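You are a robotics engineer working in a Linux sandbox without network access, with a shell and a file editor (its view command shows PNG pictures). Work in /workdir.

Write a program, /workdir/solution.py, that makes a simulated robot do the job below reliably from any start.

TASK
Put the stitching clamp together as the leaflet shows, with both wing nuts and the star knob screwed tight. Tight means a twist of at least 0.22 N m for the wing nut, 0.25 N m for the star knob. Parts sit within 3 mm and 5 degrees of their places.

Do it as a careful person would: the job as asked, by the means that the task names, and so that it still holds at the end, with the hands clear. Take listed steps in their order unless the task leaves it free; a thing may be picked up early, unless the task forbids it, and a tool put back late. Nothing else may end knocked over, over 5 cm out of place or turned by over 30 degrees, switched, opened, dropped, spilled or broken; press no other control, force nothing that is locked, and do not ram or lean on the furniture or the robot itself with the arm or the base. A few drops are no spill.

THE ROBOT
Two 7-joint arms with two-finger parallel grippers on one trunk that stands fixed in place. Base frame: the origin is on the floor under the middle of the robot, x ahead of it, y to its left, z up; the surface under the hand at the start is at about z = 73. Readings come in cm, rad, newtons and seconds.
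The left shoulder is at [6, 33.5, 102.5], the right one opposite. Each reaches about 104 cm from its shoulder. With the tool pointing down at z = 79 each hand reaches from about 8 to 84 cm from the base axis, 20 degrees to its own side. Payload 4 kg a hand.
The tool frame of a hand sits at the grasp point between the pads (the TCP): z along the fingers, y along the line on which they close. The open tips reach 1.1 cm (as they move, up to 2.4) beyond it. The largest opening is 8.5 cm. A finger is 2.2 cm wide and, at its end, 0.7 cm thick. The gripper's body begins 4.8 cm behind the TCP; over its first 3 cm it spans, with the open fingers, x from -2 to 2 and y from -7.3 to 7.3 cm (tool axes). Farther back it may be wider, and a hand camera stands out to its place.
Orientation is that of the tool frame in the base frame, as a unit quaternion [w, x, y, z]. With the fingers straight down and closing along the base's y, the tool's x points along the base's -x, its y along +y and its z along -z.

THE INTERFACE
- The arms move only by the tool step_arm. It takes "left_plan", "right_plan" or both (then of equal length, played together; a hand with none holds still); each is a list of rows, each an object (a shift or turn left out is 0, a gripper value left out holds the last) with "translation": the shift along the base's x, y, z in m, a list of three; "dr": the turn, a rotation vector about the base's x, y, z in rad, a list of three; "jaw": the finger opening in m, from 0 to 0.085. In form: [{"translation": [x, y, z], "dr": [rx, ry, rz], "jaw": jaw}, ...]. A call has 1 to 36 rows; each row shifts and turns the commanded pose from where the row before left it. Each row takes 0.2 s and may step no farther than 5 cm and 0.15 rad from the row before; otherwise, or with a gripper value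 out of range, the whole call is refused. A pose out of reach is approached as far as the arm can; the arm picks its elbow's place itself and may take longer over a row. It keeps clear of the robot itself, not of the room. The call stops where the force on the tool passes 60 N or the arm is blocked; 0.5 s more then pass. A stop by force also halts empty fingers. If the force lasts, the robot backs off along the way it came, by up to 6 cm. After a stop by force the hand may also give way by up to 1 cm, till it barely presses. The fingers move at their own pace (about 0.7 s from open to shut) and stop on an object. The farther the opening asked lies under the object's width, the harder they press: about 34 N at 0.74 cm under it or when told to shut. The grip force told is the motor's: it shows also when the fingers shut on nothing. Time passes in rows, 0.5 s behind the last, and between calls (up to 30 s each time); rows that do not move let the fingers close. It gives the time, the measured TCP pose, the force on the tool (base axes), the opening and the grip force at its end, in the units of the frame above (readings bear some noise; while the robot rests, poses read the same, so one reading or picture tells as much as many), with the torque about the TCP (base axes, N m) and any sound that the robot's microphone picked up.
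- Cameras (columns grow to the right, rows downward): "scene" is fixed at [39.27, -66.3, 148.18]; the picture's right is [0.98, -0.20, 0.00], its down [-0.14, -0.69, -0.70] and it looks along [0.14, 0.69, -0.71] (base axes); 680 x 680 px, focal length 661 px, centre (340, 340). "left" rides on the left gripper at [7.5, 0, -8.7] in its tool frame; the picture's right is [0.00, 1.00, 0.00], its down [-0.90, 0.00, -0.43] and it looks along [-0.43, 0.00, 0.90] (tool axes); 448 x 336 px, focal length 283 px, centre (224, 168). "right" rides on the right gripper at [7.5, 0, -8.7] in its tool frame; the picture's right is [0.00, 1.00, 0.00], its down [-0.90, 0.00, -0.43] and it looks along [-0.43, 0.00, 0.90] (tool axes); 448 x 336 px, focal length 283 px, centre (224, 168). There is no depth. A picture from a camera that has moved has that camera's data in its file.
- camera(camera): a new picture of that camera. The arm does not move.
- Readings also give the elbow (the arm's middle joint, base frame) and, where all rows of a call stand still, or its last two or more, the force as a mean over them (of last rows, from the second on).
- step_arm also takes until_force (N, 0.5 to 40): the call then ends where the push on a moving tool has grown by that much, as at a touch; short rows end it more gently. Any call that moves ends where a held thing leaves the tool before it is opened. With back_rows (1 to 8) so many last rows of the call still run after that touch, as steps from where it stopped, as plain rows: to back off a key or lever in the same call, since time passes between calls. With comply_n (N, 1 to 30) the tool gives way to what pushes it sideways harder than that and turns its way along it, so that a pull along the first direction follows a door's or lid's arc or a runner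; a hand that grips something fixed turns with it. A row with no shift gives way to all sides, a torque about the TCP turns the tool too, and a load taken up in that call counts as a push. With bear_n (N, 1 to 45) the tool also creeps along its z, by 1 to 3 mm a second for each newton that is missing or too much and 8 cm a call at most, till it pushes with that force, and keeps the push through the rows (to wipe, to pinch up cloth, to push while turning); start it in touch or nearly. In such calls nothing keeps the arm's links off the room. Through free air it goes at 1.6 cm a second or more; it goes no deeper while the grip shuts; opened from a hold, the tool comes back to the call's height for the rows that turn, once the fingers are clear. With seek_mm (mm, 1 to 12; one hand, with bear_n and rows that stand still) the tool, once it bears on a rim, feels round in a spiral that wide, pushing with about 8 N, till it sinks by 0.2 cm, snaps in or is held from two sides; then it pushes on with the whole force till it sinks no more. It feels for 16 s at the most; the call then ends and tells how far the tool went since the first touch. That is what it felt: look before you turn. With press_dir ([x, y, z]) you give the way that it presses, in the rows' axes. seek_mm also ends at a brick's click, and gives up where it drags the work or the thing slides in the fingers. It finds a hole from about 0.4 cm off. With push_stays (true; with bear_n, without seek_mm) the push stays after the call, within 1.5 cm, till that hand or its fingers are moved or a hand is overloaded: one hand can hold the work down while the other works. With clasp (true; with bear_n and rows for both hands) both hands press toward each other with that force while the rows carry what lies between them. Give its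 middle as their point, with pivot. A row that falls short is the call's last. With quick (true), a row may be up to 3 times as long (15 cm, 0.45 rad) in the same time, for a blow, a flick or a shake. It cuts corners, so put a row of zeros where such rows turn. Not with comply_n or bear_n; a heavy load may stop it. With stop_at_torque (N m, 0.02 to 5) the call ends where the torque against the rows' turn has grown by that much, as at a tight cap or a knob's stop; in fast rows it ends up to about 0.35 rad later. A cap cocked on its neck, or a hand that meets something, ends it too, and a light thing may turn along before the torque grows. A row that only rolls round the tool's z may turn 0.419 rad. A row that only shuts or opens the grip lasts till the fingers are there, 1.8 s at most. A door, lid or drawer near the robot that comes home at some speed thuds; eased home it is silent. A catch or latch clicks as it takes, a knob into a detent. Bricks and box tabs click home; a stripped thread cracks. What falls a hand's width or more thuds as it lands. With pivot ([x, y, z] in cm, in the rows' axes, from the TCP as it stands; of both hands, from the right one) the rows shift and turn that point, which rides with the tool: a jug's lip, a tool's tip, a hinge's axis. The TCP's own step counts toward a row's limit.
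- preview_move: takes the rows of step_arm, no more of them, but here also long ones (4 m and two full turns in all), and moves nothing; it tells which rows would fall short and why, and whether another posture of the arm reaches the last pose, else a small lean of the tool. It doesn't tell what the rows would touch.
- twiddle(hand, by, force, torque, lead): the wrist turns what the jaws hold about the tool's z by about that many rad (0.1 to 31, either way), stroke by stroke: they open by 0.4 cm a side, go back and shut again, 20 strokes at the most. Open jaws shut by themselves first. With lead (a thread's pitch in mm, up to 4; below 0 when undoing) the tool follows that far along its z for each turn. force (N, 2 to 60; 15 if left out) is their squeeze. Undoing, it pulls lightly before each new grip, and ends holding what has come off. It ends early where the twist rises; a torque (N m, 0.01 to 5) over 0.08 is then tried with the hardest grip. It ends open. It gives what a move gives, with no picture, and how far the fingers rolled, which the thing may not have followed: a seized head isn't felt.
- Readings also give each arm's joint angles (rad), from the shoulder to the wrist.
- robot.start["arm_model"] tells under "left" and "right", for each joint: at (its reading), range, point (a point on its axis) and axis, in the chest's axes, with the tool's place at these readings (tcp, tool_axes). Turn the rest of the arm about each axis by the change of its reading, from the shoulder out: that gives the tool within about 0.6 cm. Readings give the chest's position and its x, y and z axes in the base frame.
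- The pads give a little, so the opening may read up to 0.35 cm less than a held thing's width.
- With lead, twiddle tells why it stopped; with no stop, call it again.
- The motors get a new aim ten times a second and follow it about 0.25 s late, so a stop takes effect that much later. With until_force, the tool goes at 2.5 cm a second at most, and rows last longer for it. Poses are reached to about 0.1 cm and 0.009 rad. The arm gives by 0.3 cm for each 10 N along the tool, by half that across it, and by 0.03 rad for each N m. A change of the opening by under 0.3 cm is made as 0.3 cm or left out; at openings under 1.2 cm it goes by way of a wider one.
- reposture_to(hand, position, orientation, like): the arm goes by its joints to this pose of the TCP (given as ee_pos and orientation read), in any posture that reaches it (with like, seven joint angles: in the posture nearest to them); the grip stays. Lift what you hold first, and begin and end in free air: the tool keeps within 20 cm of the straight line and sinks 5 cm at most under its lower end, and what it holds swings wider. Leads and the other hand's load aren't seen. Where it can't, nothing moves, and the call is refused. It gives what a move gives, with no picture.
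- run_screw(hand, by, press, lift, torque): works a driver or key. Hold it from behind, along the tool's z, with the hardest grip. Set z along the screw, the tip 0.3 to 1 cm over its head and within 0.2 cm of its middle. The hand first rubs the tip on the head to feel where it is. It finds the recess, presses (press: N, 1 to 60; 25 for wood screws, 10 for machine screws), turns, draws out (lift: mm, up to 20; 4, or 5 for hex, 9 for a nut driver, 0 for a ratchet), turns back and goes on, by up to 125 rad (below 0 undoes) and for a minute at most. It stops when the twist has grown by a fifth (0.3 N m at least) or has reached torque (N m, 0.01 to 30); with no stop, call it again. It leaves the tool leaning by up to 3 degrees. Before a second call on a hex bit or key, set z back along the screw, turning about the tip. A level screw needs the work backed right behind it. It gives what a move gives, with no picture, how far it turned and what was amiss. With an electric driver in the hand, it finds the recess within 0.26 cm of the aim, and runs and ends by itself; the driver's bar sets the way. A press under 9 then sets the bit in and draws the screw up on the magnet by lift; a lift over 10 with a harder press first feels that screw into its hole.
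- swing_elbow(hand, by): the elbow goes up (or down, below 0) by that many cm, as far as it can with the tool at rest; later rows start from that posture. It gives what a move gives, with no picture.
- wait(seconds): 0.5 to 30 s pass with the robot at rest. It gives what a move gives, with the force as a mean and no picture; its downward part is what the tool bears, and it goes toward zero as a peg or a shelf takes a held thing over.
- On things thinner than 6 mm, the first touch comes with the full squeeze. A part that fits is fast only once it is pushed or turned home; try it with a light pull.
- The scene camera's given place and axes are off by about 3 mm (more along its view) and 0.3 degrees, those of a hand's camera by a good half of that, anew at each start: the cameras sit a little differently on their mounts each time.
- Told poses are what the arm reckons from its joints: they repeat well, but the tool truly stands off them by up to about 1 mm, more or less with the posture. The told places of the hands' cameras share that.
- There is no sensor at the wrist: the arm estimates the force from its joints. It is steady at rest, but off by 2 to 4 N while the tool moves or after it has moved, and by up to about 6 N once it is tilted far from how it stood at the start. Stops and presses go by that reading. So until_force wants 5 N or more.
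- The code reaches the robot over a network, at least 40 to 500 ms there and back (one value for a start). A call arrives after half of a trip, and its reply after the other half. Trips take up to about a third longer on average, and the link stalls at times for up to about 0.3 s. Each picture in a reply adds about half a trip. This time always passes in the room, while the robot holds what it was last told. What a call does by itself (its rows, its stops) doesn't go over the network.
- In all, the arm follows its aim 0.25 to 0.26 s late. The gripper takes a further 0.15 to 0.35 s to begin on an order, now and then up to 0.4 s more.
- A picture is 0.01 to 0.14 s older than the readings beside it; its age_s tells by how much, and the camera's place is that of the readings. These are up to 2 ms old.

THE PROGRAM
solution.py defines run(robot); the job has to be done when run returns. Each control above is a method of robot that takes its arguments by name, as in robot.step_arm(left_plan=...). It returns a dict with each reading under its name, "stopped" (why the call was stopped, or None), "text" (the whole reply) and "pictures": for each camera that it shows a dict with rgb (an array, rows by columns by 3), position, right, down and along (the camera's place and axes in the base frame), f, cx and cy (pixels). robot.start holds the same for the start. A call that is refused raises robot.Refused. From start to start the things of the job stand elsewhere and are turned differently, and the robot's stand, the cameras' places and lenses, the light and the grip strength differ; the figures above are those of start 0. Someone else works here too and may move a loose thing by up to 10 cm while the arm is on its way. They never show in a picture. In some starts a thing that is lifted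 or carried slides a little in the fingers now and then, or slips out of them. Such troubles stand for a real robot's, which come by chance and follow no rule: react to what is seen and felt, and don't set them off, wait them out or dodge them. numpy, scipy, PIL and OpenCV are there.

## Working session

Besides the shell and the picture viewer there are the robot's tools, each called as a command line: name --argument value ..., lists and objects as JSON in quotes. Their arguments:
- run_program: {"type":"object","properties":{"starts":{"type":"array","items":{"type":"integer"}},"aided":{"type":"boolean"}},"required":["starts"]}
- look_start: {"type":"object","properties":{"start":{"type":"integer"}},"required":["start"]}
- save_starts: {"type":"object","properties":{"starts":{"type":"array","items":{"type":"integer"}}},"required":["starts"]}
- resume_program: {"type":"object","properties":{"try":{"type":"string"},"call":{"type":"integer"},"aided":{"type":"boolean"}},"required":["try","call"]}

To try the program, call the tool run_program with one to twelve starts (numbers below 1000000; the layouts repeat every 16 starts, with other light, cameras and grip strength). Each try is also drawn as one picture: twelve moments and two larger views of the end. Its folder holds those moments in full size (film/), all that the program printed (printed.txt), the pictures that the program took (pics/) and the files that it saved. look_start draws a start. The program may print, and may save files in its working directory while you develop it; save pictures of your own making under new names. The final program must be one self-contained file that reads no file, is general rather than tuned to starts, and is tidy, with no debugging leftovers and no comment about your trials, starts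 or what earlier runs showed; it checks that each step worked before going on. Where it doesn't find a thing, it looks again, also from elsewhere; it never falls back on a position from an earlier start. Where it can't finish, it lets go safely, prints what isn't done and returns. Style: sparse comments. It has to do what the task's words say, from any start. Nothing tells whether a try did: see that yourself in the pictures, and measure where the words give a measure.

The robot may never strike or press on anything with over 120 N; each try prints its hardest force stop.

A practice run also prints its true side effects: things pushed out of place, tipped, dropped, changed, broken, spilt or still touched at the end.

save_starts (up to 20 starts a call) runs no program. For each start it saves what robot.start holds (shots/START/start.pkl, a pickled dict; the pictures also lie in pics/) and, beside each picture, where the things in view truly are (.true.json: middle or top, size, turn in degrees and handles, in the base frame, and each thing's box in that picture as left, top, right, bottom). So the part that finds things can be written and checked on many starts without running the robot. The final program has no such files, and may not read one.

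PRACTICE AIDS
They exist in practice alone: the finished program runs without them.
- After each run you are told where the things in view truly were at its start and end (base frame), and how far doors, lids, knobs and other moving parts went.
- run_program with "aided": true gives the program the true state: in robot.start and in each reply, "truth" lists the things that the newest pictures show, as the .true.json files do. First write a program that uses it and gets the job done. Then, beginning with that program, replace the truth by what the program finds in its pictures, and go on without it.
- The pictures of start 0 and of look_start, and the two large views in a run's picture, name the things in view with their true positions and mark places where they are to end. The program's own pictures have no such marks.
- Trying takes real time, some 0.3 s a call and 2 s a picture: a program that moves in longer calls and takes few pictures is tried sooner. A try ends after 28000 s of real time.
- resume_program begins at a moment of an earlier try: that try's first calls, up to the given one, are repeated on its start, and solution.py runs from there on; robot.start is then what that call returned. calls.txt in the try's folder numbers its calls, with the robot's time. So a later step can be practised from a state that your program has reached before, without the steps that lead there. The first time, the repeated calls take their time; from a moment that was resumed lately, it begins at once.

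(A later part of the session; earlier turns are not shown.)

```bash
cd /workdir; sed -n '195,345p' runs/028_start53/calls.txt | awk '{printf "%s:%s:%s  ", $1,$2,$4} END {print ""}'; ls runs/028_start53/pics | grep png | tail -70 | tr '\n' ' '
```

```text
195:386.3:step_arm  196:388.4:reposture_to  197:391.2:step_arm  198:391.4:camera  199:393.4:step_arm  200:393.6:camera  201:395.6:step_arm  202:395.8:camera  203:397.7:step_arm  204:397.9:camera  205:430.5:step_arm  206:430.7:camera  207:433.1:step_arm  208:433.3:camera  209:439.5:step_arm  210:439.7:camera  211:441.9:step_arm  212:442.1:camera  213:444.7:step_arm  214:444.9:camera  215:449.9:preview_move  216:453.3:step_arm  217:453.5:camera  218:454.8:step_arm  219:456.6:step_arm  220:458.5:step_arm  221:459.9:step_arm  222:464.5:step_arm  223:464.7:camera  224:466.9:step_arm  225:467.1:camera  226:469.1:step_arm  227:470.1:step_arm  228:472.4:step_arm  229:474.1:step_arm  230:475.6:step_arm  231:476.9:step_arm  232:477.1:camera  233:479.5:step_arm  234:479.7:camera  235:487.3:step_arm  236:489.1:step_arm  237:495.8:step_arm  238:497.9:step_arm  239:499.0:step_arm  240:500.5:step_arm  241:501.9:step_arm  242:508.6:step_arm  243:509.8:reposture_to  244:512.6:step_arm  245:512.8:camera  246:514.6:step_arm  247:514.8:camera  248:516.7:step_arm  249:516.9:camera  250:518.8:step_arm  251:519.0:camera  252:523.4:step_arm  253:525.6:reposture_to  254:528.3:step_arm  255:528.5:camera  256:530.3:step_arm  257:530.5:camera  258:532.4:step_arm  259:532.6:camera  260:534.5:step_arm  261:534.7:camera  262:549.3:step_arm  263:550.6:reposture_to  264:554.3:step_arm  265:554.5:camera  266:556.4:step_arm  267:556.6:camera  268:558.4:step_arm  269:558.6:camera  270:561.3:step_arm  271:561.5:camera  272:565.1:step_arm  273:567.0:reposture_to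  274:570.0:step_arm  275:570.2:camera  276:572.1:step_arm  277:572.3:camera  278:574.1:step_arm  279:574.3:camera  280:576.2:step_arm  281:576.4:camera  282:591.6:step_arm  283:593.4:reposture_to  284:596.3:step_arm  285:596.5:camera  286:599.1:step_arm  287:599.3:camera  288:601.2:step_arm  289:601.4:camera  290:603.2:step_arm  291:603.4:camera  292:607.8:step_arm  293:609.0:reposture_to  294:611.6:step_arm  295:611.7:camera  296:613.8:step_arm  297:613.9:camera  298:615.8:step_arm  299:616.0:camera  300:617.8:step_arm  301:618.0:camera  302:633.9:step_arm  303:635.1:reposture_to  304:638.8:step_arm  305:639.0:camera  306:640.8:step_arm  307:641.0:camera  308:643.1:step_arm  309:643.3:camera  310:645.1:step_arm  311:645.3:camera  312:649.8:step_arm  313:651.8:reposture_to  314:654.7:step_arm  315:654.9:camera  316:656.9:step_arm  317:657.1:camera  318:659.0:step_arm  319:659.2:camera  320:661.0:step_arm  321:661.3:camera  322:677.8:step_arm  323:679.3:reposture_to  324:682.8:step_arm  325:683.1:camera  326:684.9:step_arm  327:685.1:camera  328:687.0:step_arm  329:687.2:camera  330:689.1:step_arm  331:689.3:camera  332:693.8:step_arm  333:695.7:reposture_to  334:698.5:step_arm  335:698.7:camera  336:700.6:step_arm  337:700.8:camera  338:702.7:step_arm  339:702.9:camera  340:704.8:step_arm  341:705.0:camera  342:721.0:step_arm  343:722.7:reposture_to  
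166_left.png 168_left.png 179_left.png 181_left.png 183_left.png 185_left.png 187_left.png 193_right.png 199_right.png 201_right.png 210_right.png 212_right.png 217_left.png 219_left.png 221_left.png 223_left.png 228_right.png 230_right.png 232_right.png 234_right.png 237_right.png 239_right.png 241_right.png 243_right.png 245_right.png 249_right.png 255_right.png 257_right.png 264_right.png 267_right.png 279_left.png 281_left.png 283_left.png 285_left.png 289_right.png 291_right.png 293_right.png 295_right.png 300_left.png 302_left.png 304_left.png 306_left.png 310_right.png 312_right.png 314_right.png 316_right.png 321_left.png 323_left.png 325_left.png 327_left.png 331_right.png 333_right.png 335_right.png 337_right.png 342_left.png 344_left.png 346_left.png 348_left.png 352_right.png 354_right.png 356_right.png 358_right.png 363_left.png 365_left.png 367_left.png 369_left.png 373_right.png 375_right.png 377_right.png 379_right.png 
```

```bash
cd /workdir/dev/src; cat f_hand.py h_room.py
```

```text
# ---------------------------------------------------------------- the hands

UPPER_ARM, FOREARM, WRIST = 42.0, 31.5, 30.95
STILL = (np.zeros(3), np.zeros(3))
Posture = namedtuple("Posture", "lean yaw middle span bend")


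def oriented(lean, yaw):
    return turn(lean) @ turn(Z * yaw) @ DOWN


def steps_between(poses):
    return [(b[:3, 3] - a[:3, 3], turn_of(b[:3, :3] @ a[:3, :3].T)) for a, b in zip(poses, poses[1:])]


def plan_from(rows):
    return [{"translation": [float(v) / 100 for v in shift], "dr": [float(v) for v in spin],
             **{"jaw": float(np.clip(cm, 0, WIDEST)) / 100 for cm in opening}} for shift, spin, *opening in rows]


class Hand:
    def __init__(self, robot, name):
        self.robot, self.name, self.side = robot, name, 1 if name == "left" else -1
        self.read(robot.start)
        self.aim, self.parked, self.load, self.idle_torques = self.tool, False, None, []
        picture = robot.start["pictures"][name]
        self.camera_offset = told_camera(picture)[:3, 3] - (self.tool @ MOUNT)[:3, 3]
        self.calibrate(picture)
        self.shoulder = np.array(robot.start["arm_model"][name]["point"][1]) + robot.start["chest position"]

    def read(self, reply):
        w, x, y, z = reply[self.name + "_orientation"]
        self.tool = pose(reply[self.name + "_ee_pos"], Rotation.from_quat([x, y, z, w]).as_matrix())
        self.opening, self.torque = reply[self.name + "_width"], reply[self.name + "_wrist_torque"][2]
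        self.roll, self.stopped = -self.side * reply[self.name + "_joint angles"][6], reply["stopped"]
        self.reply = reply  #DEV

    def calibrate(self, picture):
        """Finds how the camera sits on its mount from where it shows the open fingers."""
        spread = [0.15, 0.15, 0.2] + [0.003] * 3
        fingers, _ = fit(OPEN_FINGERS, np.eye(4), [View(picture, MOUNT)], spread, (12, 9, 6, 4, 2.5, 1.5))
        self.mount = inverse(fingers) @ MOUNT

    def look(self):
        self.last = self.robot.camera(camera=self.name)  #DEV
        picture = self.last["pictures"][self.name]  #DEV
        #FINAL picture = self.robot.camera(camera=self.name)["pictures"][self.name]
        tool = shifted(told_camera(picture), -self.camera_offset) @ inverse(MOUNT)
        boxes = gripper_boxes(self.opening)[:9] + [-0.1, 0.1, -0.05, 0.05, 0, 0.05]
        view = View(picture, tool @ self.mount, [carry(tool, box_corners(*b)) for b in boxes])
        view.tool, view.hand = tool, self
        keep(view, self)  #DEV
        return view

    def posture(self, T):
        """The tool's lean and yaw; with the elbow up, the yaw at the last joint's mid-range, the reach and the bend."""
        axis = T[:3, 2]
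        lean = unit(np.array([axis[1], -axis[0], 0])) * math.atan2(norm(axis[:2]), -axis[2])
        out = T[:3, 3] - WRIST * axis - self.shoulder
        span, along, outward, upright = norm(out), unit(out), unit(out * [1, 1, 0]), turn(-lean)
        share = np.clip((FOREARM ** 2 + span ** 2 - UPPER_ARM ** 2) / (2 * span * FOREARM), -1, 1)
        forearm = share * along - math.sqrt(1 - share ** 2) * unit(Z - along * along[2])
        ahead = upright @ forearm
        ahead += outward * max(0, 0.4 - ahead @ outward)
        middle = math.atan2(ahead[1], ahead[0]) + self.side * PI
        yaw = middle + wrapped(yaw_of(upright @ T[:3, :3] @ DOWN) - middle)
        return Posture(lean, yaw, middle, span, math.acos(np.clip(forearm @ axis, -1, 1)))

    def upright_at(self, point, roll):
        return pose(point, oriented(np.zeros(3), self.posture(pose(point, DOWN)).middle + roll))

    def mid_reach(self):
        return pose(self.shoulder + 42 * unit((self.aim[:3, 3] - self.shoulder) * [1, 1, 0]) - 8 * Z, self.aim[:3, :3])

    def strain(self, T):
        """A cost that grows toward the ends of the arm's reach."""
        lean, yaw, middle, span, bend = self.posture(T)
        roll = abs(yaw - middle)
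        if not 25.3 < span < 72 or roll > 2.65 or bend > 1.9 or norm(lean) > 1.06 or T[0, 3] - WRIST * T[0, 2] < 13:
            return NEVER
        return 0.01 * span + 0.4 * max(span - 68, 28 - span, 0) + 2 * max(roll - 2.1, 0) + 3 * max(bend - 1.65, 0)

    def path(self, goals, pace=4.5):
        """Poses a row apart along straight lines, keeping the last joint in its range; a long roll comes first."""
        poses, start = [self.aim], self.posture(self.aim)
        yaw0 = start.middle + self.roll + wrapped(start.yaw - start.middle - self.roll)
        for goal in goals:
            end, here = self.posture(goal), poses[-1][:3, 3]
            shift, yaw1 = goal[:3, 3] - here, yaw0 + wrapped(end.yaw - yaw0)
            if abs(yaw1 - end.middle) > 2.75 and (norm(shift[:2]) > 3 or abs(yaw1 - yaw0) > 0.1):
                yaw1 = end.yaw
            if abs(yaw1 - yaw0) > 0.3:
                bound = max(abs(yaw0 - start.middle), abs(yaw1 - end.middle))
                rolled = np.clip(yaw1, start.middle - bound, start.middle + bound)
                yaws = np.linspace(yaw0, rolled, 1 + math.ceil(abs(rolled - yaw0) / 0.41))
                poses, yaw0 = poses + [pose(here, oriented(start.lean, yaw)) for yaw in yaws[1:]], rolled
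            count = math.ceil(max(norm(shift) / pace, (norm(end.lean - start.lean) + abs(yaw1 - yaw0)) / 0.13) - 1e-6)
            for t in np.linspace(0, 1, count + 1)[1:]:
                lean = start.lean + (end.lean - start.lean) * t
                poses.append(pose(here + shift * t, oriented(lean, yaw0 + (yaw1 - yaw0) * t)))
            start, yaw0 = end, yaw1
        return poses

    def reaches(self, *goals):
        poses = self.path(goals)
        rows = steps_between([*poses[:-1:math.ceil(len(poses) / 35)], poses[-1]]) or [STILL]
        try:
            reply = self.robot.preview_move(**{self.name + "_plan": plan_from(rows)})
        except self.robot.Refused:
            return False
        log("    preview", self.name, reply["text"][:150])  #DEV
        return "fall short" not in reply["text"]

    def play(self, rows, **options):
        """Plays rows of (shift, turn[, opening]). True if all of them ran through."""
        self.parked = False
        for first in range(0, len(rows), 36):
            for shift, spin, *_ in rows[first:first + 36]:
                self.aim = pose(self.aim[:3, 3] + shift, turn(spin) @ self.aim[:3, :3])
            self.read(self.robot.step_arm(**{self.name + "_plan": plan_from(rows[first:first + 36])}, **options))
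            log_move(self, rows[first:first + 36], options)  #DEV
            miss = inverse(self.aim) @ self.tool
            cut_short = self.stopped or norm(miss[:3, 3]) > 0.45 or norm(turn_of(miss[:3, :3])) > 0.04
            if cut_short:
                self.aim = self.tool
            if self.load and (self.opening < self.load.width - 0.5 or "left the tool" in (self.stopped or "")):
                name, self.load = self.load.part.name, None
                raise Trouble(f"the {name} slipped out of the fingers")
            if cut_short:
                return False
        return True

    def move(self, *goals, pace=4.5, opening=None, **options):
        rows = steps_between(self.path(goals, pace)) + [STILL]
        if opening is not None:
            rows[0] = (*rows[0], opening)
        return self.play(rows, **options)

    def go(self, *goals, **how):
        if not self.move(*goals, **how):
            raise Trouble(f"the {self.name} arm didn't get through")

    def shift(self, by, **how):
        return self.move(shifted(self.aim, by), **how)

    def home_in(self, goal, point=(0, 0, 0)):
        """Goes to the goal and takes out what the joints' friction leaves over at the given point of the tool."""
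        self.go(goal)
        for _ in range(2):
            miss = carry(goal, point) - carry(self.tool, point)
            if norm(miss[:2]) < 0.06 and abs(turn_of(goal[:3, :3] @ self.tool[:3, :3].T)[2]) < 0.004:
                break
            better = goal @ inverse(self.tool) @ self.aim
            self.go(shifted(better, Z * 0.6), better)

    def grip(self, opening):
        return self.play([(*STILL, opening), STILL])

    def settle_elbow(self):
        x, y, z, w = (float(v) for v in Rotation.from_matrix(self.aim[:3, :3]).as_quat())
        like = [-0.7, 0.1, 0.0, 2.0, 0.0, 1.1, -self.side * self.roll]
        try:
            self.read(self.robot.reposture_to(hand=self.name, position=self.aim[:3, 3].tolist(),
                                              orientation=[w, x, y, z], like=like))
            log_move(self, [], "reposture")  #DEV
            self.aim = self.tool
        except self.robot.Refused:
            pass


# ---------------------------------------------------------------- knowing the table and moving over it

class Workplace:
    """Where the board, the leaflet, the clamp and the loose parts are."""

    def __init__(self, robot):
        self.hands = [Hand(robot, name) for name in ("left", "right")]
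        self.board = find_board([View(p, told_camera(p)) for p in robot.start["pictures"].values()])[0]
        self.leaflet, self.base, self.holder = None, None, None
        self.things, self.stale, self.fitted, self.todo, self.clamp = [], [], [], list(STEPS), BOLTED_JAW

    def clamp_with(self, *more):
        fitted, shape = [*self.fitted, *more], Shape(BOLTED_JAW.shape.step).add(BOLTED_JAW.shape, np.eye(4))
        for part, T in fitted:
            shape.add(part.shape, T, 0.3)
        faces = [part.face._replace(height=T[2, 3] + part.shape.hull[:, 2].max()) for part, T in fitted if part.face]
        return replace(BOLTED_JAW, shape=shape.done(), bears=tuple(faces))

    def add_to_clamp(self, part, seat):
        self.todo.pop(0)
        self.fitted.append((part, seat))
        place = carry(self.base, seat[:3, 3])
        self.things = [t for t in self.things if t.part is not part or norm(t.T[:3, 3] - place) > 2]
        self.clamp = self.clamp_with()

    def due(self):
        """The step that is under way, as a list."""
        return self.todo[:1] if self.base is not None else []

    def bodies(self, without=None):
        bodies = [body for t in self.things if t is not without for body in t.part.shape.at(t.T)]
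        if self.leaflet is not None:
            bodies += [self.leaflet, *BOARD.at(self.board), *(carry(self.board, corners) for corners in FIXTURES)]
        if self.base is not None:
            bodies += self.clamp.shape.at(self.base)
        if self.holder:
            bodies += [carry(self.holder.tool, box_corners(*box)) for box in gripper_boxes(self.holder.opening)]
        return bodies

    def blockers(self, point, without=None):
        return [half_spaces(body) for body in self.bodies(without)
                if body[:, 2].max() > point[2] - 0.6 and norm(point - np.clip(point, body.min(0), body.max(0))) < 7]

    def travel(self, hand, goal, opening=None):
        """Up, across and down, no higher than need be."""
        unchecked = [body for part, seat in self.due() if not hand.load
                     for z in (0, entry_height(part, seat)) for body in part.shape.at(self.base @ seat @ pose(Z * z))]
        relief, start = Relief(self.bodies() + unchecked), hand.aim
        cloud = gripper_cloud(min(math.ceil(max(hand.opening, opening or 0)), WIDEST)) * [1, 1, 1, 0] + [0, 0, 0, 1]
        if hand.load:
            cloud = np.vstack([cloud, cloud_of(hand.load.part, hand.load.held)])

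        def clear(T):
            return (24.8 < hand.posture(T).span < 72.8 and relief.gap(T, cloud, 2) > 0
                    and carry(T, cloud[:, :3])[:, 2].min() > BOARD_TOP + 4)

        for via, rise in itertools.product(((), (hand.mid_reach(),)), (0, 1.5, 3, 5, 7, 10, 14, 19, 25)):
            height = min(start[2, 3], goal[2, 3]) + rise
            stops = [raised_to(T, height) for T in (start, *via, goal)]
            if all(clear(T) for T in hand.path(stops, 2.0) if T[2, 3] > height - 0.01):
                return hand.go(*stops, goal, opening=opening)
        raise Trouble(f"the {hand.name} arm has no clear way")

    def park(self, hand):
        if hand.parked:
            return
        home = hand.upright_at((28, 52 * hand.side, 98), -1.5 * hand.side)
        try:
            self.travel(hand, home, WIDEST)
        except Trouble:
            hand.shift(8 * unit((hand.mid_reach() - hand.aim)[:3, 3]), until_force=5)
            self.travel(hand, home, WIDEST)
        hand.settle_elbow()
        hand.parked = True

    def use(self, hand):
        for other in self.hands:
            if other is not hand and other is not self.holder:
                self.park(other)

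    def viewpoints(self, hand, point, height, relief, blockers):
        outward = unit((point - hand.shoulder) * [1, 1, 0])
        offsets = (0, 0), (-4, 0), (4, 0), (-8, 0), (0, 5), (8, 5), (-13, 2)
        for (out, up), roll in itertools.product(offsets, np.arange(-6, 7) * 0.4):
            T = hand.upright_at(point + outward * out + Z * (height + up), roll)
            camera = T @ hand.mount
            x, y, z = carry(inverse(camera), point)
            if abs(x) < 0.5 * z and -0.42 * z < y < 0.25 * z:
                cost = hand.strain(T) + relief.tightness(T, gripper_cloud(WIDEST)) + 0.1 * (abs(out) + up)
                cost += 0.4 * hand.parked + 8 * hidden_by(blockers, point[None], camera[:3, 3])[0]
                if cost < NEVER:
                    yield cost + 0.05 * abs(roll - hand.roll), roll, T, camera[:3, 3]

    def look_round(self, point, blockers, height=10.5, count=3, hands=None):
        """Close views of a point from several sides."""
        relief, plans = Relief(self.bodies()), []
        for hand in hands or self.hands:
            options, chosen, total = list(self.viewpoints(hand, point, height, relief, blockers)), [], 0
            while options and len(chosen) < count:
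                costs = [cost - 0.35 * min([11] + [norm(eye - c[3]) for c in chosen]) for cost, _, _, eye in options]
                total += min(costs)
                chosen.append(options[int(np.argmin(costs))])
            if chosen:
                plans.append((total, hand, sorted(chosen, key=lambda c: c[1], reverse=hand.roll > 0)))
        for _, hand, chosen in sorted(plans, key=lambda plan: plan[0]):
            self.use(hand)
            views = [self.look_from(hand, T) for _, _, T, _ in chosen]
            if any(views):
                return [view for view in views if view]
        raise Trouble("no camera can be brought near")

    def look_from(self, hand, T):
        with contextlib.suppress(Trouble):
            self.travel(hand, T, WIDEST)
            return hand.look()
        log("  no look")  #DEV

    def overview(self, ahead):
        """Pictures of the whole board with the cameras looking straight down."""
        views = []
        self.use(None)
        x, y = (46, 0) if self.board is None else self.board[:2, 3]
        for hand in self.hands:
            self.use(hand)
            R = oriented(X * -hand.side * 0.4445, hand.side * PI / 2)
            for forward, out, z in ((-3, 35, 104), (4, 21, 104), (-3, 7, 104), (-3, 18, 118)):
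                T = pose(np.array([x + forward + ahead, y + hand.side * out, z]) - R @ MOUNT[:3, 3], R)
                if hand.strain(T) < NEVER and Relief(self.bodies()).gap(T, gripper_cloud(WIDEST), 3) > 0:
                    views.append(self.look_from(hand, T))
        return [view for view in views if view]

    def missing(self):
        """The parts that are neither on the clamp nor known on the table."""
        needed = [part for part, _ in self.todo]
        return [part for part in dict.fromkeys(needed) if needed.count(part) > sum(t.part is part for t in self.things)]

    def survey(self, ahead):
        """Finds the board, the clamp and the parts that show plainly; gives the spots where others may lie."""
        views = self.overview(ahead)
        board, share = find_board(views) if views else (None, 0)
        if share < 0.4:
            raise Trouble("the board isn't found")
        covers = [] if self.leaflet is None else [self.leaflet]
        clamps = [self.clamp] + [self.clamp_with(step) for step in self.due() if step[0] is DRILLED_JAW]
        base, clamp = max(((find_large(c, views, board, covers), c) for c in clamps), key=lambda one: one[0].share)
        log("SURVEY board", P(board), round(share, 2), "base", base.T is not None and P(base.T), round(base.share, 2))  #DEV
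        if base.share < 0.5:
            raise Trouble("the bolted jaw isn't found")
        due = self.todo[0][0]
        earlier = [t for t in self.things if t.part is not due]
        self.board, self.base, self.things = board, flat_pose(*base.T[:2, 3], BOARD_TOP, yaw_of(base.T)), []
        for part in (DRILLED_JAW, SPACER, SHIM, PAD):
            if part in self.missing():
                found = find_large(part, views, board, covers + clamp.shape.at(base.T))
                for above, slant in ((0, 1), (1.8, 0), (3.2, 0), (5, 0), (8, 0), (3.2, 1), (6, 1)):
                    if found.share < 0.62 and clamp is self.clamp and part is due:
                        found = max(found, find_large(part, views, board, covers, above, slant), key=lambda s: s.share)
                log("  ", part.name, found.T is not None and P(found.T), round(found.share, 2))  #DEV
                if found.share > 0.5:
                    self.things.append(Thing(part, found.T))
                    covers += part.shape.at(found.T)
        if self.leaflet is None:
            self.leaflet = find_leaflet(views, board, covers + clamp.shape.at(base.T) + BOARD.at(board))
            log("   leaflet", carry(inverse(board), self.leaflet)[[0, 4], :2].round(1).tolist())  #DEV
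        fine, dark = self.spots(views, covers + [self.leaflet], clamp)
        places = {part: dark if part is KNOB else fine for part in self.missing() if not part.face}
        found = [(recognise(part, views, place, board), part) for part in places for place in places[part]]
        found.sort(key=lambda one: -one[0].evidence)
        self.add_things([Thing(part, s.T) for s, part in found if s.share > 0.66] + earlier)
        return fine, dark

    def spots(self, views, covers, clamp):
        """The finely drawn and the dark spots round the clamp and on it."""
        bodies = clamp.shape.at(self.base)
        wide = [np.ptp(piece[:, 1]) > 4 for piece in clamp.shape.pieces]
        stands = [carry(self.board, corners) for corners in FIXTURES[:5]]
        xs, ys = np.arange(-55, 55, CELL), np.arange(-20, 32, CELL)
        fine, dark = spots(views, self.board, xs, ys, (0, -BOARD_THICKNESS), covers + bodies + stands)
        if self.fitted:
            xs, ys = np.arange(-17, 17, CELL), np.arange(-2, 2.1, CELL)
            grid = carry(self.base, [(x, y, 0) for y in ys for x in xs])
            tops = Relief(itertools.compress(bodies, wide)).heights(grid).reshape(len(ys), -1) - BOARD_TOP
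            more = spots(views, self.base, xs, ys, (tops,), covers + [b for b, w in zip(bodies, wide) if not w])
            fine, dark = fine + more[0][:3], dark[:2] + more[1][:1]
        return fine, dark

    def add_things(self, things):
        for thing in things:
            if thing.part in self.missing() and not self.taken(thing.middle(), 2.2):
                self.things.append(thing)
                log("  ", thing.part.name, P(thing.T))  #DEV

    def taken(self, place, apart):
        return any(norm(t.middle() - place - Z * 0.7) < apart for t in self.things if not t.part.face)

    def search(self, fine, dark, near):
        """Looks closely for the small parts still missing: at new spots first, and first round the given place."""
        def rank(place):
            times_seen = sum(norm((place - old)[:2]) < 1.5 for old in self.stale)
            return times_seen, near is not None and norm((place - near)[:2]) > 14

        fixtures, doubtful = [carry(self.board, corners.mean(0)) for corners in FIXTURES], []
        for kinds, places in (((KNOB,), dark[:3]), ((SPRING, WASHER, NUT), fine), ((WASHER,), fixtures[5:])):
            tried, skipped = [], [] if kinds == (WASHER,) else fixtures
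            for place in sorted(places, key=rank):
                parts = [part for part in kinds if part in self.missing()]
                known = self.taken(place, 3) or any(norm(place - other) < 2.2 for other in skipped + tried)
                if parts and not known and len(tried) < 7:
                    tried.append(place)
                    with contextlib.suppress(Trouble):
                        doubtful.append(self.examine(place, parts))
                        self.add_things([thing for share, thing in doubtful[-1:] if share > 0.62])
            self.stale += places + tried
        self.add_things([thing for share, thing in sorted(doubtful, key=lambda one: -one[0]) if share > 0.46])

    def examine(self, place, parts):
        """The likeliest of the parts at a place, and how well it fits."""
        how = {"span": 1.8, "blockers": self.blockers(place + 0.5 * Z)}
        views = self.look_round(place + 0.5 * Z, how["blockers"])
        found = [(recognise(part, views, place, self.board, **how), part) for part in parts]
        if max(one.share for one, _ in found) < 0.66:
            found = [(identify(part, views, [pose(place)], self.board, **how), part) for part in parts]
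        log("   examine", place.round(1), [(p.name, f.T is not None and P(f.T), round(f.share, 2), round(f.evidence, 1)) for f, p in found])  #DEV
        best, part = max(found, key=lambda one: one[0].share + 0.01 * one[0].evidence - 0.1 * (one[1] is WASHER))
        return certainty(part, best, views, how["blockers"]), Thing(part, best.T)

    def inspect(self, thing):
        """Finds a loose part's exact pose from close by; gives the views."""
        part, middle = thing.part, thing.middle()
        blockers = self.blockers(middle, thing)
        views = self.look_round(middle, blockers, 10 + 0.2 * np.ptp(part.shape.hull[:, 0]))
        T, _ = fit(part.shape, thing.T, views, freedom(part, thing.T), blockers=blockers)
        found = sighting(part, T, views, blockers)
        log("  inspect", part.name, P(found.T), round(found.share, 2))  #DEV
        # the arm's small errors differ from view to view
        singly = [fit(part.shape, found.T, [view], (0.1, 0.1, 0, 0, 0, 0), (3, 2, 1.5), blockers)[1] for view in views]
        log("  singly", np.round(singly, 2))  #DEV
        if found.share < 0.68 and np.median(singly) < 0.8:
            foot = pose([*middle[:2], carry(thing.T, part.shape.hull)[:, 2].min()], thing.T[:3, :3])
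            feet = [foot] if thing.doubt is None else [shifted(foot, thing.doubt * k) for k in (-1, 0, 1)]
            afresh = identify(part, views, feet, self.board, span=2.0, blockers=blockers)
            found = max(found, afresh, key=lambda s: s.share)
            log("  identify", part.name, P(found.T), round(found.share, 2))  #DEV
        if found.share < 0.45:
            raise Trouble(f"the {part.name} isn't where it was")
        thing.T, thing.doubt = levelled(part, found.T), None
        return views

    def refit_base(self, views, *others, blockers=()):
        """Finds the clamp's exact pose, as it is known or with one of the other shapes; gives the pose as seen."""
        def best(guesses):
            spread = (0.3, 0.3, 0.2, 0.002, 0.002, 0.02)
            fits = [best_fit(clamp.shape, guesses, views, spread, blockers=blockers) for clamp in (self.clamp, *others)]
            return max(fits, key=lambda result: result[1])

        base, share = best([self.base])
        if share < 0.62:
            nudges = itertools.product((-1, 0, 1), (-0.7, 0, 0.7), (0,), (-0.04, 0, 0.04))
            base, share = best([self.base @ flat_pose(*nudge) for nudge in nudges])
        log("  base", P(base), round(share, 2))  #DEV
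        if share < 0.5:
            raise Trouble("the bolted jaw isn't where it was")
        self.base = flat_pose(*base[:2, 3], (base[2, 3] + BOARD_TOP) / 2, yaw_of(base))
        return base
```

```bash
cd /workdir; cat mont.py; cat sheet.py | head -40; ls dev; cat runs/028_start53/pics/255_right.json
```

```text
import sys,numpy as np,cv2
def mont(files,out,cols=2,scale=2):
    ims=[cv2.resize(cv2.imread(f),None,fx=scale,fy=scale,interpolation=cv2.INTER_CUBIC) for f in files]
    H=max(i.shape[0] for i in ims);W=max(i.shape[1] for i in ims)
    rows=(len(ims)+cols-1)//cols
    M=np.zeros((rows*H,cols*W,3),np.uint8)
    for k,(im,f) in enumerate(zip(ims,files)):
        cv2.putText(im,f.split('/')[-1],(5,15),0,0.5,(0,255,255),1)
        M[k//cols*H:k//cols*H+im.shape[0],k%cols*W:k%cols*W+im.shape[1]]=im
    cv2.imwrite(out,M)
if __name__=='__main__':
    mont(sys.argv[4:],sys.argv[1],int(sys.argv[2]),float(sys.argv[3]))
import pickle,sys,numpy as np,cv2
from PIL import Image
def load(i): return pickle.load(open(f'shots/{i}/start.pkl','rb'))
if __name__=='__main__':
    for g in range(4):
        ims=[load(i)['pictures']['scene']['rgb'] for i in range(4*g,4*g+4)]
        Image.fromarray(np.vstack([np.hstack(ims[:2]),np.hstack(ims[2:])])).save(f'v/scene{g}.png')
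base0.py
brief.sh
build.sh
e10.py
e11.py
e12.py
e2.py
e3.py
e4.py
e5.py
e6.py
e7.py
e8.py
e9.py
e_.py
ed.py
final.py
final_solution.py
inject.py
inject2.py
lib.py
mount_left.pkl
mount_right.pkl
o1.py
o2.py
o3.py
o4.py
o5.py
odd_poses.pkl
off1.py
off10.py
off11.py
off12.py
off13.py
off14.py
off15.py
off16.py
off17.py
off18.py
off19.py
off2.py
off20.py
off21.py
off22.py
off23.py
off24.py
off25.py
off26.py
off27.py
off28.py
off29.py
off3.py
off30.py
off4.py
off5.py
off6.py
off7.py
off8.py
off9.py
off_fit.py
p1.py
p2.py
p3.py
resume.py
sights.pkl
src
src_021
src_022
src_027
src_old
t1.py
t2.py
t3.py
t4.py
t5.py
t6.py
t7.py
util.py
which.py
{"position": [44.92, -14.35, 96.56], "right": [-0.9991, -0.043, 0.0026], "down": [-0.0376, 0.9002, 0.4339], "along": [-0.021, 0.4334, -0.901], "f": 282.9, "cx": 224.0, "cy": 168.0, "age_s": 0.044}
```

```bash
cd /workdir; P=runs/028_start53/pics; python3 mont.py v/a.png 3 1.2 $P/193_right.png $P/199_right.png $P/201_right.png $P/210_right.png $P/212_right.png $P/237_right.png $P/239_right.png $P/241_right.png $P/243_right.png $P/245_right.png $P/249_right.png $P/255_right.png $P/257_right.png $P/264_right.png $P/267_right.png; sed -n '140,196p' runs/028_start53/calls.txt | awk '{printf "%s:%s:%s  ", $1,$2,$4} END {print ""}'; ls $P | grep png | tr '\n' ' '
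```

```text
140:294.4:step_arm  141:294.6:camera  142:297.4:step_arm  143:297.6:camera  144:300.2:step_arm  145:301.4:step_arm  146:302.6:step_arm  147:304.0:step_arm  148:306.3:step_arm  149:309.0:step_arm  150:310.5:step_arm  151:311.8:step_arm  152:313.2:step_arm  153:313.4:camera  154:315.6:step_arm  155:315.8:camera  156:319.0:step_arm  157:319.2:camera  158:321.4:step_arm  159:321.6:camera  160:324.4:step_arm  161:324.6:camera  162:330.9:step_arm  163:332.4:reposture_to  164:332.6:preview_move  165:336.4:step_arm  166:336.6:camera  167:337.8:step_arm  168:339.7:step_arm  169:341.4:step_arm  170:342.6:step_arm  171:344.8:step_arm  172:345.0:camera  173:346.4:step_arm  174:346.6:camera  175:348.2:step_arm  176:349.4:step_arm  177:351.9:step_arm  178:356.0:step_arm  179:357.9:step_arm  180:359.4:step_arm  181:362.4:step_arm  182:362.5:camera  183:364.9:step_arm  184:365.1:camera  185:371.2:step_arm  186:372.6:reposture_to  187:376.1:step_arm  188:376.4:camera  189:378.3:step_arm  190:378.5:camera  191:380.3:step_arm  192:380.5:camera  193:382.4:step_arm  194:382.6:camera  195:386.3:step_arm  196:388.4:reposture_to  
000_left.png 000_right.png 000_scene.png 008_left.png 011_left.png 013_left.png 015_left.png 020_right.png 023_right.png 025_right.png 027_right.png 030_right.png 032_right.png 035_right.png 038_right.png 040_right.png 042_right.png 046_right.png 048_right.png 050_right.png 053_right.png 055_right.png 057_right.png 062_left.png 064_left.png 067_left.png 069_left.png 071_left.png 074_left.png 076_left.png 079_left.png 081_left.png 083_left.png 086_left.png 088_left.png 094_right.png 101_right.png 103_right.png 112_right.png 114_right.png 119_left.png 121_left.png 123_left.png 127_left.png 133_left.png 135_left.png 147_left.png 149_left.png 151_left.png 153_left.png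 155_left.png 159_left.png 166_left.png 168_left.png 179_left.png 181_left.png 183_left.png 185_left.png 187_left.png 193_right.png 199_right.png 201_right.png 210_right.png 212_right.png 217_left.png 219_left.png 221_left.png 223_left.png 228_right.png 230_right.png 232_right.png 234_right.png 237_right.png 239_right.png 241_right.png 243_right.png 245_right.png 249_right.png 255_right.png 257_right.png 264_right.png 267_right.png 279_left.png 281_left.png 283_left.png 285_left.png 289_right.png 291_right.png 293_right.png 295_right.png 300_left.png 302_left.png 304_left.png 306_left.png 310_right.png 312_right.png 314_right.png 316_right.png 321_left.png 323_left.png 325_left.png 327_left.png 331_right.png 333_right.png 335_right.png 337_right.png 342_left.png 344_left.png 346_left.png 348_left.png 352_right.png 354_right.png 356_right.png 358_right.png 363_left.png 365_left.png 367_left.png 369_left.png 373_right.png 375_right.png 377_right.png 379_right.png 
```

View /workdir/v/a.png

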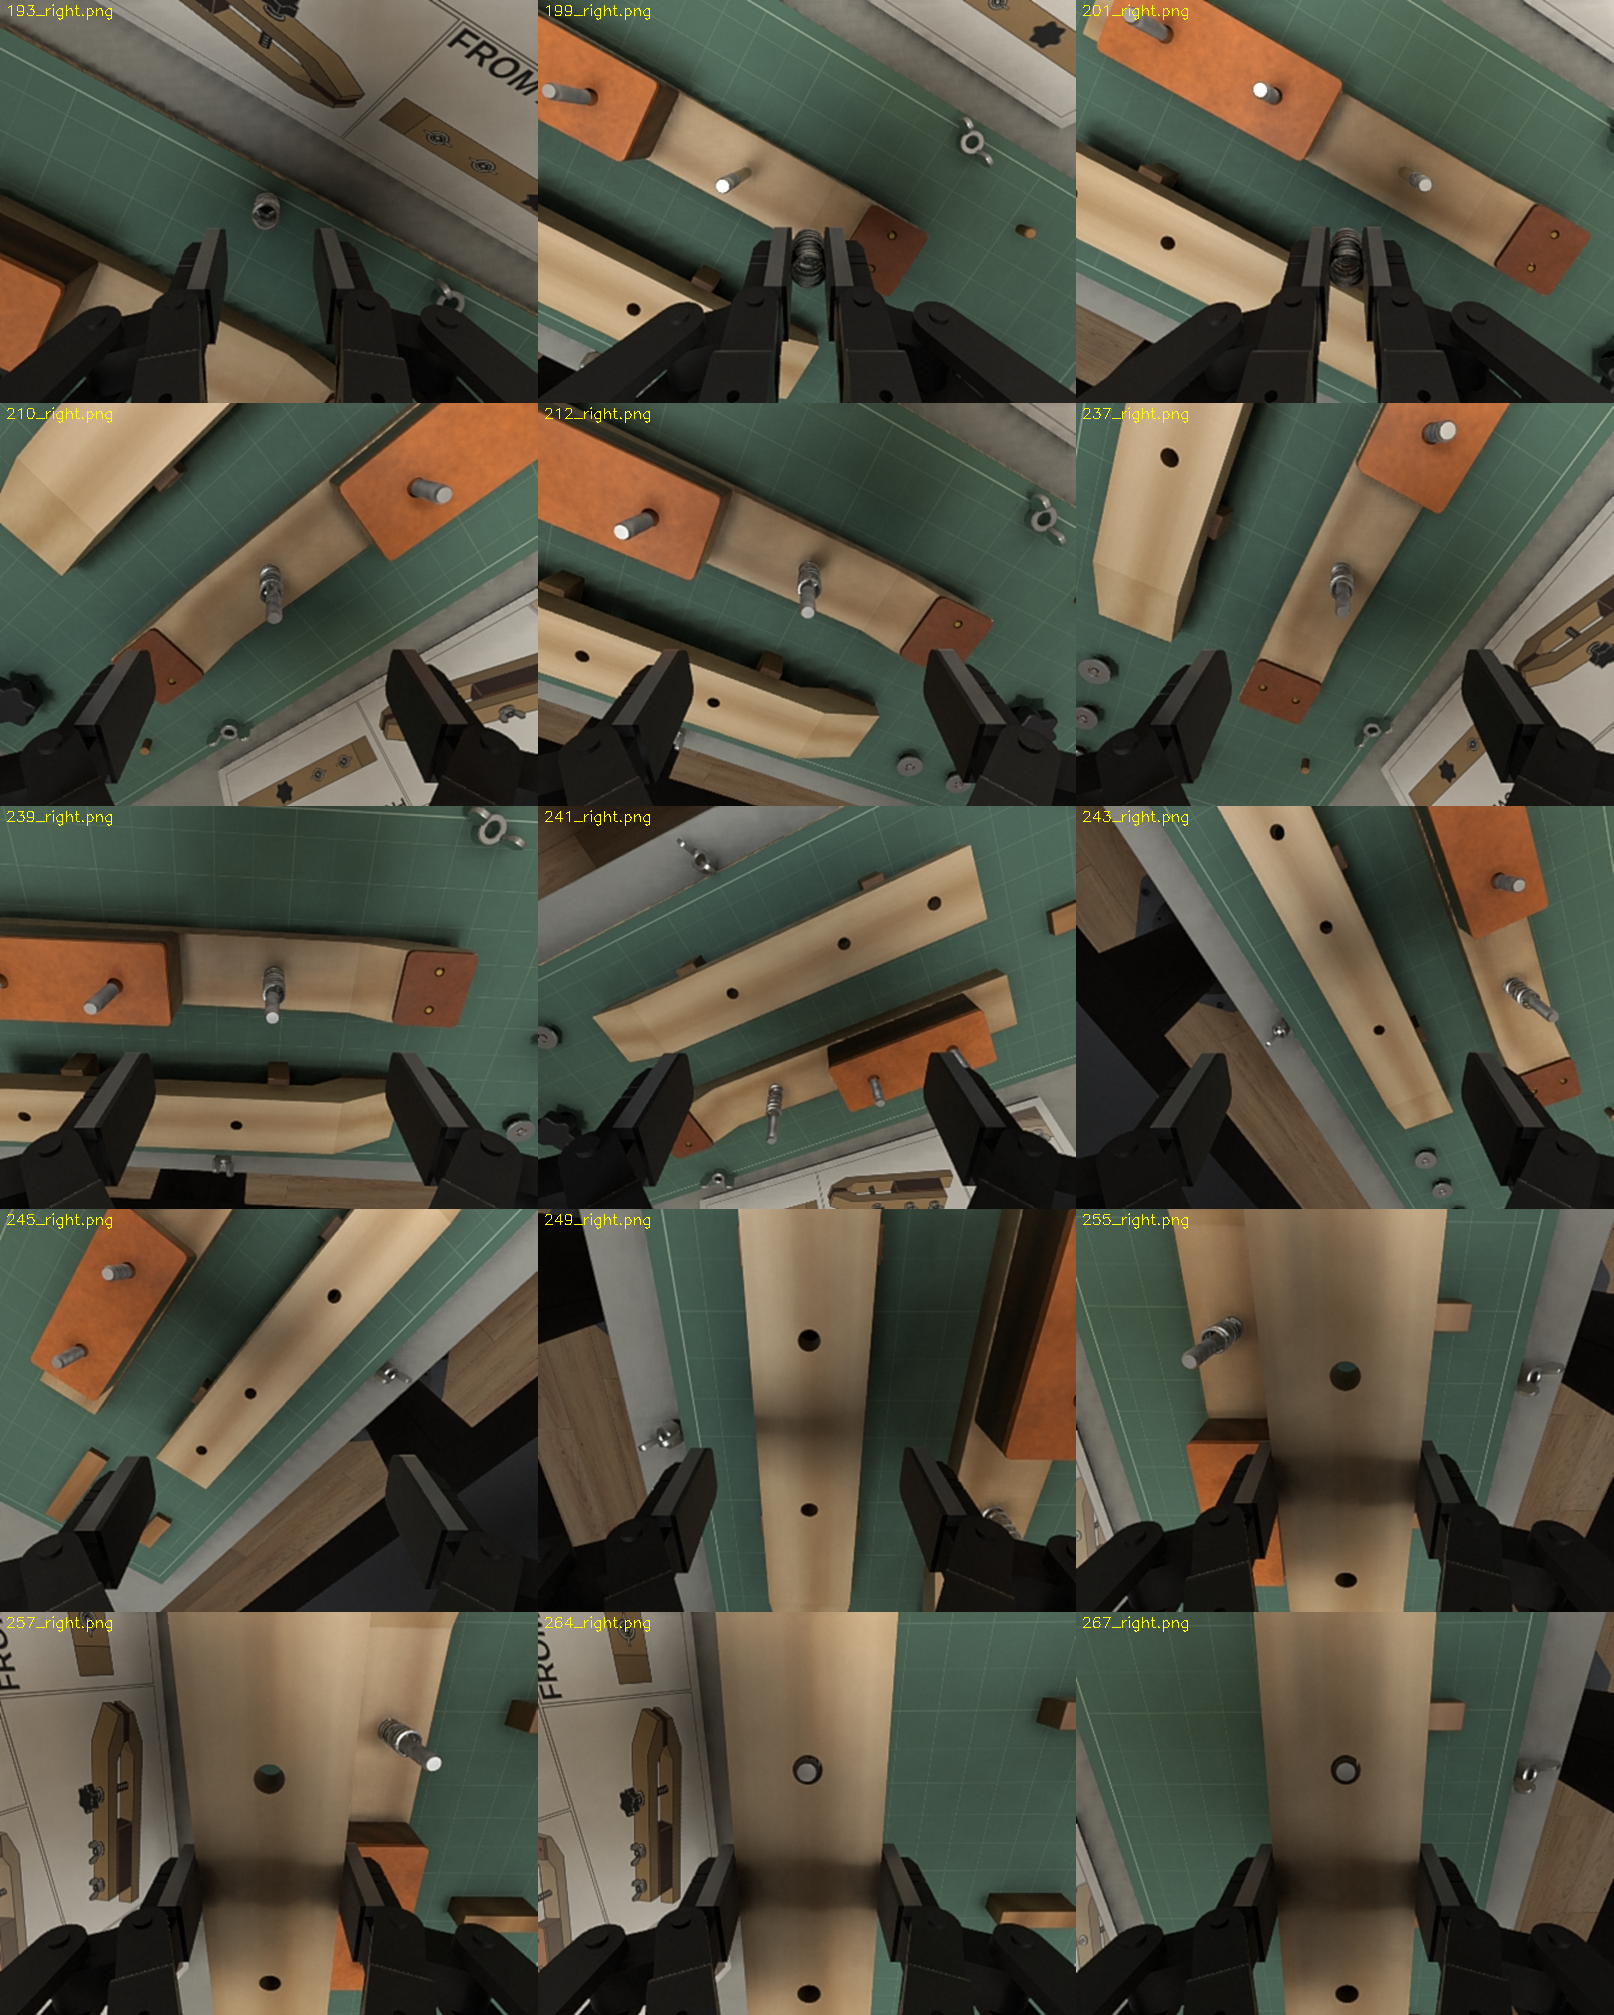

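```bash
cd /workdir; P=runs/028_start54/pics; sed -n '425,530p' runs/028_start54/calls.txt | awk '{printf "%s:%s:%s  ", $1,$2,$4} END {print ""}'; ls $P | grep png | tail -90 | tr '\n' ' '; cat dev/resume.py; cat dev/src/dev_log.py; cat dev/build.sh
```

```text
425:775.4:step_arm  426:776.6:step_arm  427:780.5:step_arm  428:782.0:reposture_to  429:785.4:step_arm  430:785.5:camera  431:787.7:step_arm  432:787.8:camera  433:792.0:step_arm  434:792.0:camera  435:794.0:step_arm  436:794.0:camera  437:796.6:step_arm  438:796.7:camera  439:813.1:step_arm  440:815.9:reposture_to  441:816.0:preview_move  442:820.2:step_arm  443:820.3:camera  444:821.3:step_arm  445:823.0:step_arm  446:824.6:step_arm  447:825.8:step_arm  448:829.6:step_arm  449:831.7:step_arm  450:832.6:step_arm  451:834.0:step_arm  452:835.2:step_arm  453:837.9:step_arm  454:838.0:camera  455:839.9:step_arm  456:840.0:camera  457:841.9:step_arm  458:842.0:camera  459:854.4:step_arm  460:858.5:reposture_to  461:858.6:preview_move  462:865.0:step_arm  463:866.4:step_arm  464:869.7:step_arm  465:875.1:step_arm  466:882.2:reposture_to  467:885.1:step_arm  468:885.2:camera  469:887.0:step_arm  470:887.1:camera  471:888.8:step_arm  472:888.9:camera  473:890.6:step_arm  474:890.7:camera  475:893.4:step_arm  476:898.6:reposture_to  477:901.5:step_arm  478:901.6:camera  479:903.3:step_arm  480:903.4:camera  481:905.1:step_arm  482:905.2:camera  483:906.9:step_arm  484:906.9:camera  485:926.0:step_arm  486:926.1:camera  487:928.1:step_arm  488:928.2:camera  489:932.4:step_arm  490:932.5:camera  491:934.5:step_arm  492:934.6:camera  493:939.3:step_arm  494:940.7:reposture_to  495:943.5:step_arm  496:943.5:camera  497:946.1:step_arm  498:946.2:camera  499:948.8:step_arm  500:948.8:camera  501:967.7:preview_move  502:972.1:step_arm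  503:973.7:step_arm  504:976.3:step_arm  505:977.7:step_arm  506:979.0:step_arm  507:979.1:camera  508:981.0:step_arm  509:981.1:camera  510:983.7:step_arm  511:983.8:camera  512:1013.9:preview_move  513:1016.5:step_arm  514:1016.5:camera  515:1017.6:step_arm  516:1019.3:step_arm  517:1020.9:step_arm  518:1022.1:step_arm  519:1025.4:step_arm  520:1026.8:step_arm  521:1027.9:step_arm  522:1032.5:step_arm  523:1039.9:reposture_to  524:1042.5:step_arm  525:1042.6:camera  526:1044.5:step_arm  527:1044.5:camera  528:1046.2:step_arm  529:1046.3:camera  530:1048.0:step_arm  
300_left.png 305_right.png 311_right.png 313_right.png 324_right.png 326_right.png 328_right.png 330_right.png 332_right.png 336_right.png 342_right.png 344_right.png 353_right.png 355_right.png 360_left.png 362_left.png 366_right.png 368_right.png 370_right.png 374_right.png 387_left.png 389_left.png 391_left.png 395_left.png 401_left.png 403_left.png 423_left.png 425_left.png 464_left.png 466_left.png 474_left.png 476_left.png 478_left.png 480_left.png 483_left.png 488_right.png 499_right.png 502_right.png 504_right.png 515_left.png 517_left.png 519_left.png 521_left.png 525_right.png 527_right.png 529_right.png 531_right.png 533_right.png 535_right.png 538_right.png 540_right.png 544_left.png 546_left.png 548_left.png 555_left.png 557_left.png 560_left.png 563_left.png 575_left.png 577_left.png 579_left.png 581_left.png 585_right.png 587_right.png 589_right.png 591_right.png 595_left.png 597_left.png 599_left.png 601_left.png 605_right.png 608_right.png 610_right.png 612_right.png 616_left.png 618_left.png 620_left.png 622_left.png 626_right.png 628_right.png 630_right.png 632_right.png 636_left.png 639_left.png 641_left.png 643_left.png 647_right.png 649_right.png 651_right.png 653_right.png import re
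CASES = {554: (33, 7), 818: (45, 7), 388: (44, 4), 1001: (47, 8)}
_Job = Job
def Job(robot):
    now = robot.start
    n, done = CASES[min(CASES, key=lambda t: abs(t - now["clock"]))]
    class Proxy:
        start = pickle.load(open(f"/workdir/shots/{n}/start.pkl", "rb"))
        def __getattr__(self, k): return getattr(robot, k)
    job = _Job(Proxy())
    for h in job.hands:
        h.read(now); h.aim = h.tool
    L = open(f"/workdir/runs/022_start{n}/log.txt").read().split("\n")
    f = [float(x) for x in re.findall(r"-?\d+\.\d+", next(l for l in L if "SURVEY" in l))]
    job.board, job.base = flat_pose(*f[:3], math.radians(f[3])), flat_pose(*f[6:9], math.radians(f[9]))
    a, b = np.reshape([float(x) for x in re.findall(r"-?\d+\.\d+", next(l for l in L if "leaflet" in l))], (2, 2))
    job.leaflet = leaflet_at(job.board @ flat_pose(*(a + b) / 2, -1.5, math.atan2(*(b - a)[::-1])) @ pose((0, 0.9, 0)), 45)
    for step in STEPS[:done]:
        job.add_to_clamp(*step)
    DEV["steps"] = done + 1
    return job
DEV["turn"] = 6


import pickle, time, traceback
np.set_printoptions(precision=3, suppress=True, linewidth=220, legacy="1.25")
LOG = open("log.txt", "w")
KEPT = []
T0 = time.time()
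def log(*a):
    print(*a, file=LOG, flush=True)
def P(T):
    return f"[{T[0,3]:.2f} {T[1,3]:.2f} {T[2,3]:.2f} y{math.degrees(yaw_of(T)):.1f} t{math.degrees(tilt_of(T)):.1f}]"
def log_move(h, rows, options):
    r = h.reply; n = h.name; p = h.posture(h.tool)
    extra = {k: v for k, v in r.items() if not k.startswith(("left", "right", "chest", "stopped")) and k not in ("text", "pictures", "truth", "clock", "stopped")}
    log(f"      {r['clock']:.1f} {n[0]} n{len(rows)} {h.tool[:3,3].round(2)} e{(h.tool[:3,3]-h.aim[:3,3]).round(2)} roll {h.roll:.2f}/{p.yaw-p.middle:.2f} q6 {r[n+'_joint angles'][5]:.2f}/{p.bend:.2f} ez{r[n+'_elbow'][2]:.0f} w{h.opening} {r[n+'_finger_force']} F{np.round(r[n+'_force'],1)} Tz{h.torque}", options or "", (h.stopped or "")[:200 if "left the" in (h.stopped or "") else 75], extra or "")
def keep(view, h=None):
    d = dict(rgb=view.rgb, f=view.f, hand=h.name if h else None, camera=view.camera, tool=getattr(view, "tool", None), opening=h.opening if h else None, held=h.load.held if h.load else None, part=h.load.part.name if h.load else None)
    view.number = len(KEPT); KEPT.append(0)
    with open("views.pkl", "ab") as f:
        pickle.dump(d, f)
    log(f"      view {view.number}")
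TRUE={'drilled clamp jaw':'drilled jaw','jaw pad':'jaw pad','spacer block':'spacer','leather shim':'shim','clamp spring':'spring','clamp washer':'washer','wing nut':'wing nut','star knob':'star knob'}
def log_truth(h, believed, T, share):
    part = h.load.part; mid = carry(believed, part.shape.middle)
    c = [np.array(t["centre"]) for t in h.last.get("truth", []) if TRUE.get(t["name"]) == part.name and "centre" in t]
    c = min(c, key=lambda p: norm(p - mid), default=None)
    log("  inhand", part.name, "fit", ((carry(T, part.shape.middle) - mid) @ h.tool[:3, :3]).round(2), round(share, 2), "true", c is not None and ((c - mid) @ h.tool[:3, :3]).round(2))
DEV = {}
#!/bin/bash
cd /workdir/dev; cat src/[a-z]_*.py src/dev_log.py "$@" > ../solution.py
```

```bash
cd /workdir; P=runs/028_start54/pics; python3 mont.py v/a.png 3 1.2 $P/483_left.png $P/488_right.png $P/499_right.png $P/502_right.png $P/504_right.png $P/519_left.png $P/527_right.png $P/533_right.png $P/538_right.png $P/540_right.png $P/546_left.png $P/555_left.png $P/557_left.png $P/560_left.png $P/563_left.png;  for n in 483_left 488_right 499_right 502_right 504_right 533_right 538_right 540_right 555_left 557_left 560_left 563_left; do echo $n $(cat $P/$n.json | cut -c1-130); done
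```

```text
483_left {"position": [30.71, 8.34, 93.13], "right": [0.5634, -0.8262, 0.0079], "down": [-0.7484, -0.5063, 0.4286], "along": [-0.3502, -0.2
488_right {"position": [32.54, 7.71, 87.33], "right": [0.4306, -0.9025, 0.0042], "down": [-0.7597, -0.36, 0.5415], "along": [-0.4872, -0.236
499_right {"position": [35.42, -29.07, 94.76], "right": [-0.9992, 0.0402, 0.0018], "down": [0.0371, 0.9033, 0.4275], "along": [0.0155, 0.427
502_right {"position": [46.28, -23.01, 94.81], "right": [-0.399, -0.9169, 0.0057], "down": [-0.8295, 0.3636, 0.4239], "along": [-0.3908, 0.1
504_right {"position": [42.28, -13.17, 94.81], "right": [0.9273, -0.3745, 0.0014], "down": [-0.3389, -0.8376, 0.4285], "along": [-0.1593, -0
533_right {"position": [42.95, 20.91, 101.35], "right": [0.8787, 0.4775, 0.0034], "down": [0.4298, -0.7939, 0.4302], "along": [0.2081, -0.37
538_right {"position": [52.15, 9.27, 99.41], "right": [-0.6676, -0.7445, 0.0021], "down": [-0.6729, 0.6046, 0.4263], "along": [-0.3188, 0.28
540_right {"position": [51.41, 20.02, 99.42], "right": [0.7626, -0.6469, 0.0048], "down": [-0.5845, -0.6858, 0.4335], "along": [-0.2772, -0.
555_left {"position": [33.91, 18.47, 102.0], "right": [-0.7657, 0.6433, -0.0007], "down": [0.5798, 0.6904, 0.4326], "along": [0.2788, 0.330
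557_left {"position": [46.28, 16.53, 102.02], "right": [-0.8755, -0.4832, -0.0009], "down": [-0.4362, 0.7896, 0.4315], "along": [-0.2077, 0
560_left {"position": [47.14, 29.22, 102.05], "right": [0.8017, -0.5977, 0.0042], "down": [-0.5399, -0.721, 0.4343], "along": [-0.2566, -0.
563_left {"position": [45.59, 19.64, 97.05], "right": [-0.7314, -0.6819, 0.0075], "down": [-0.61, 0.6591, 0.4399], "along": [-0.3049, 0.317
```

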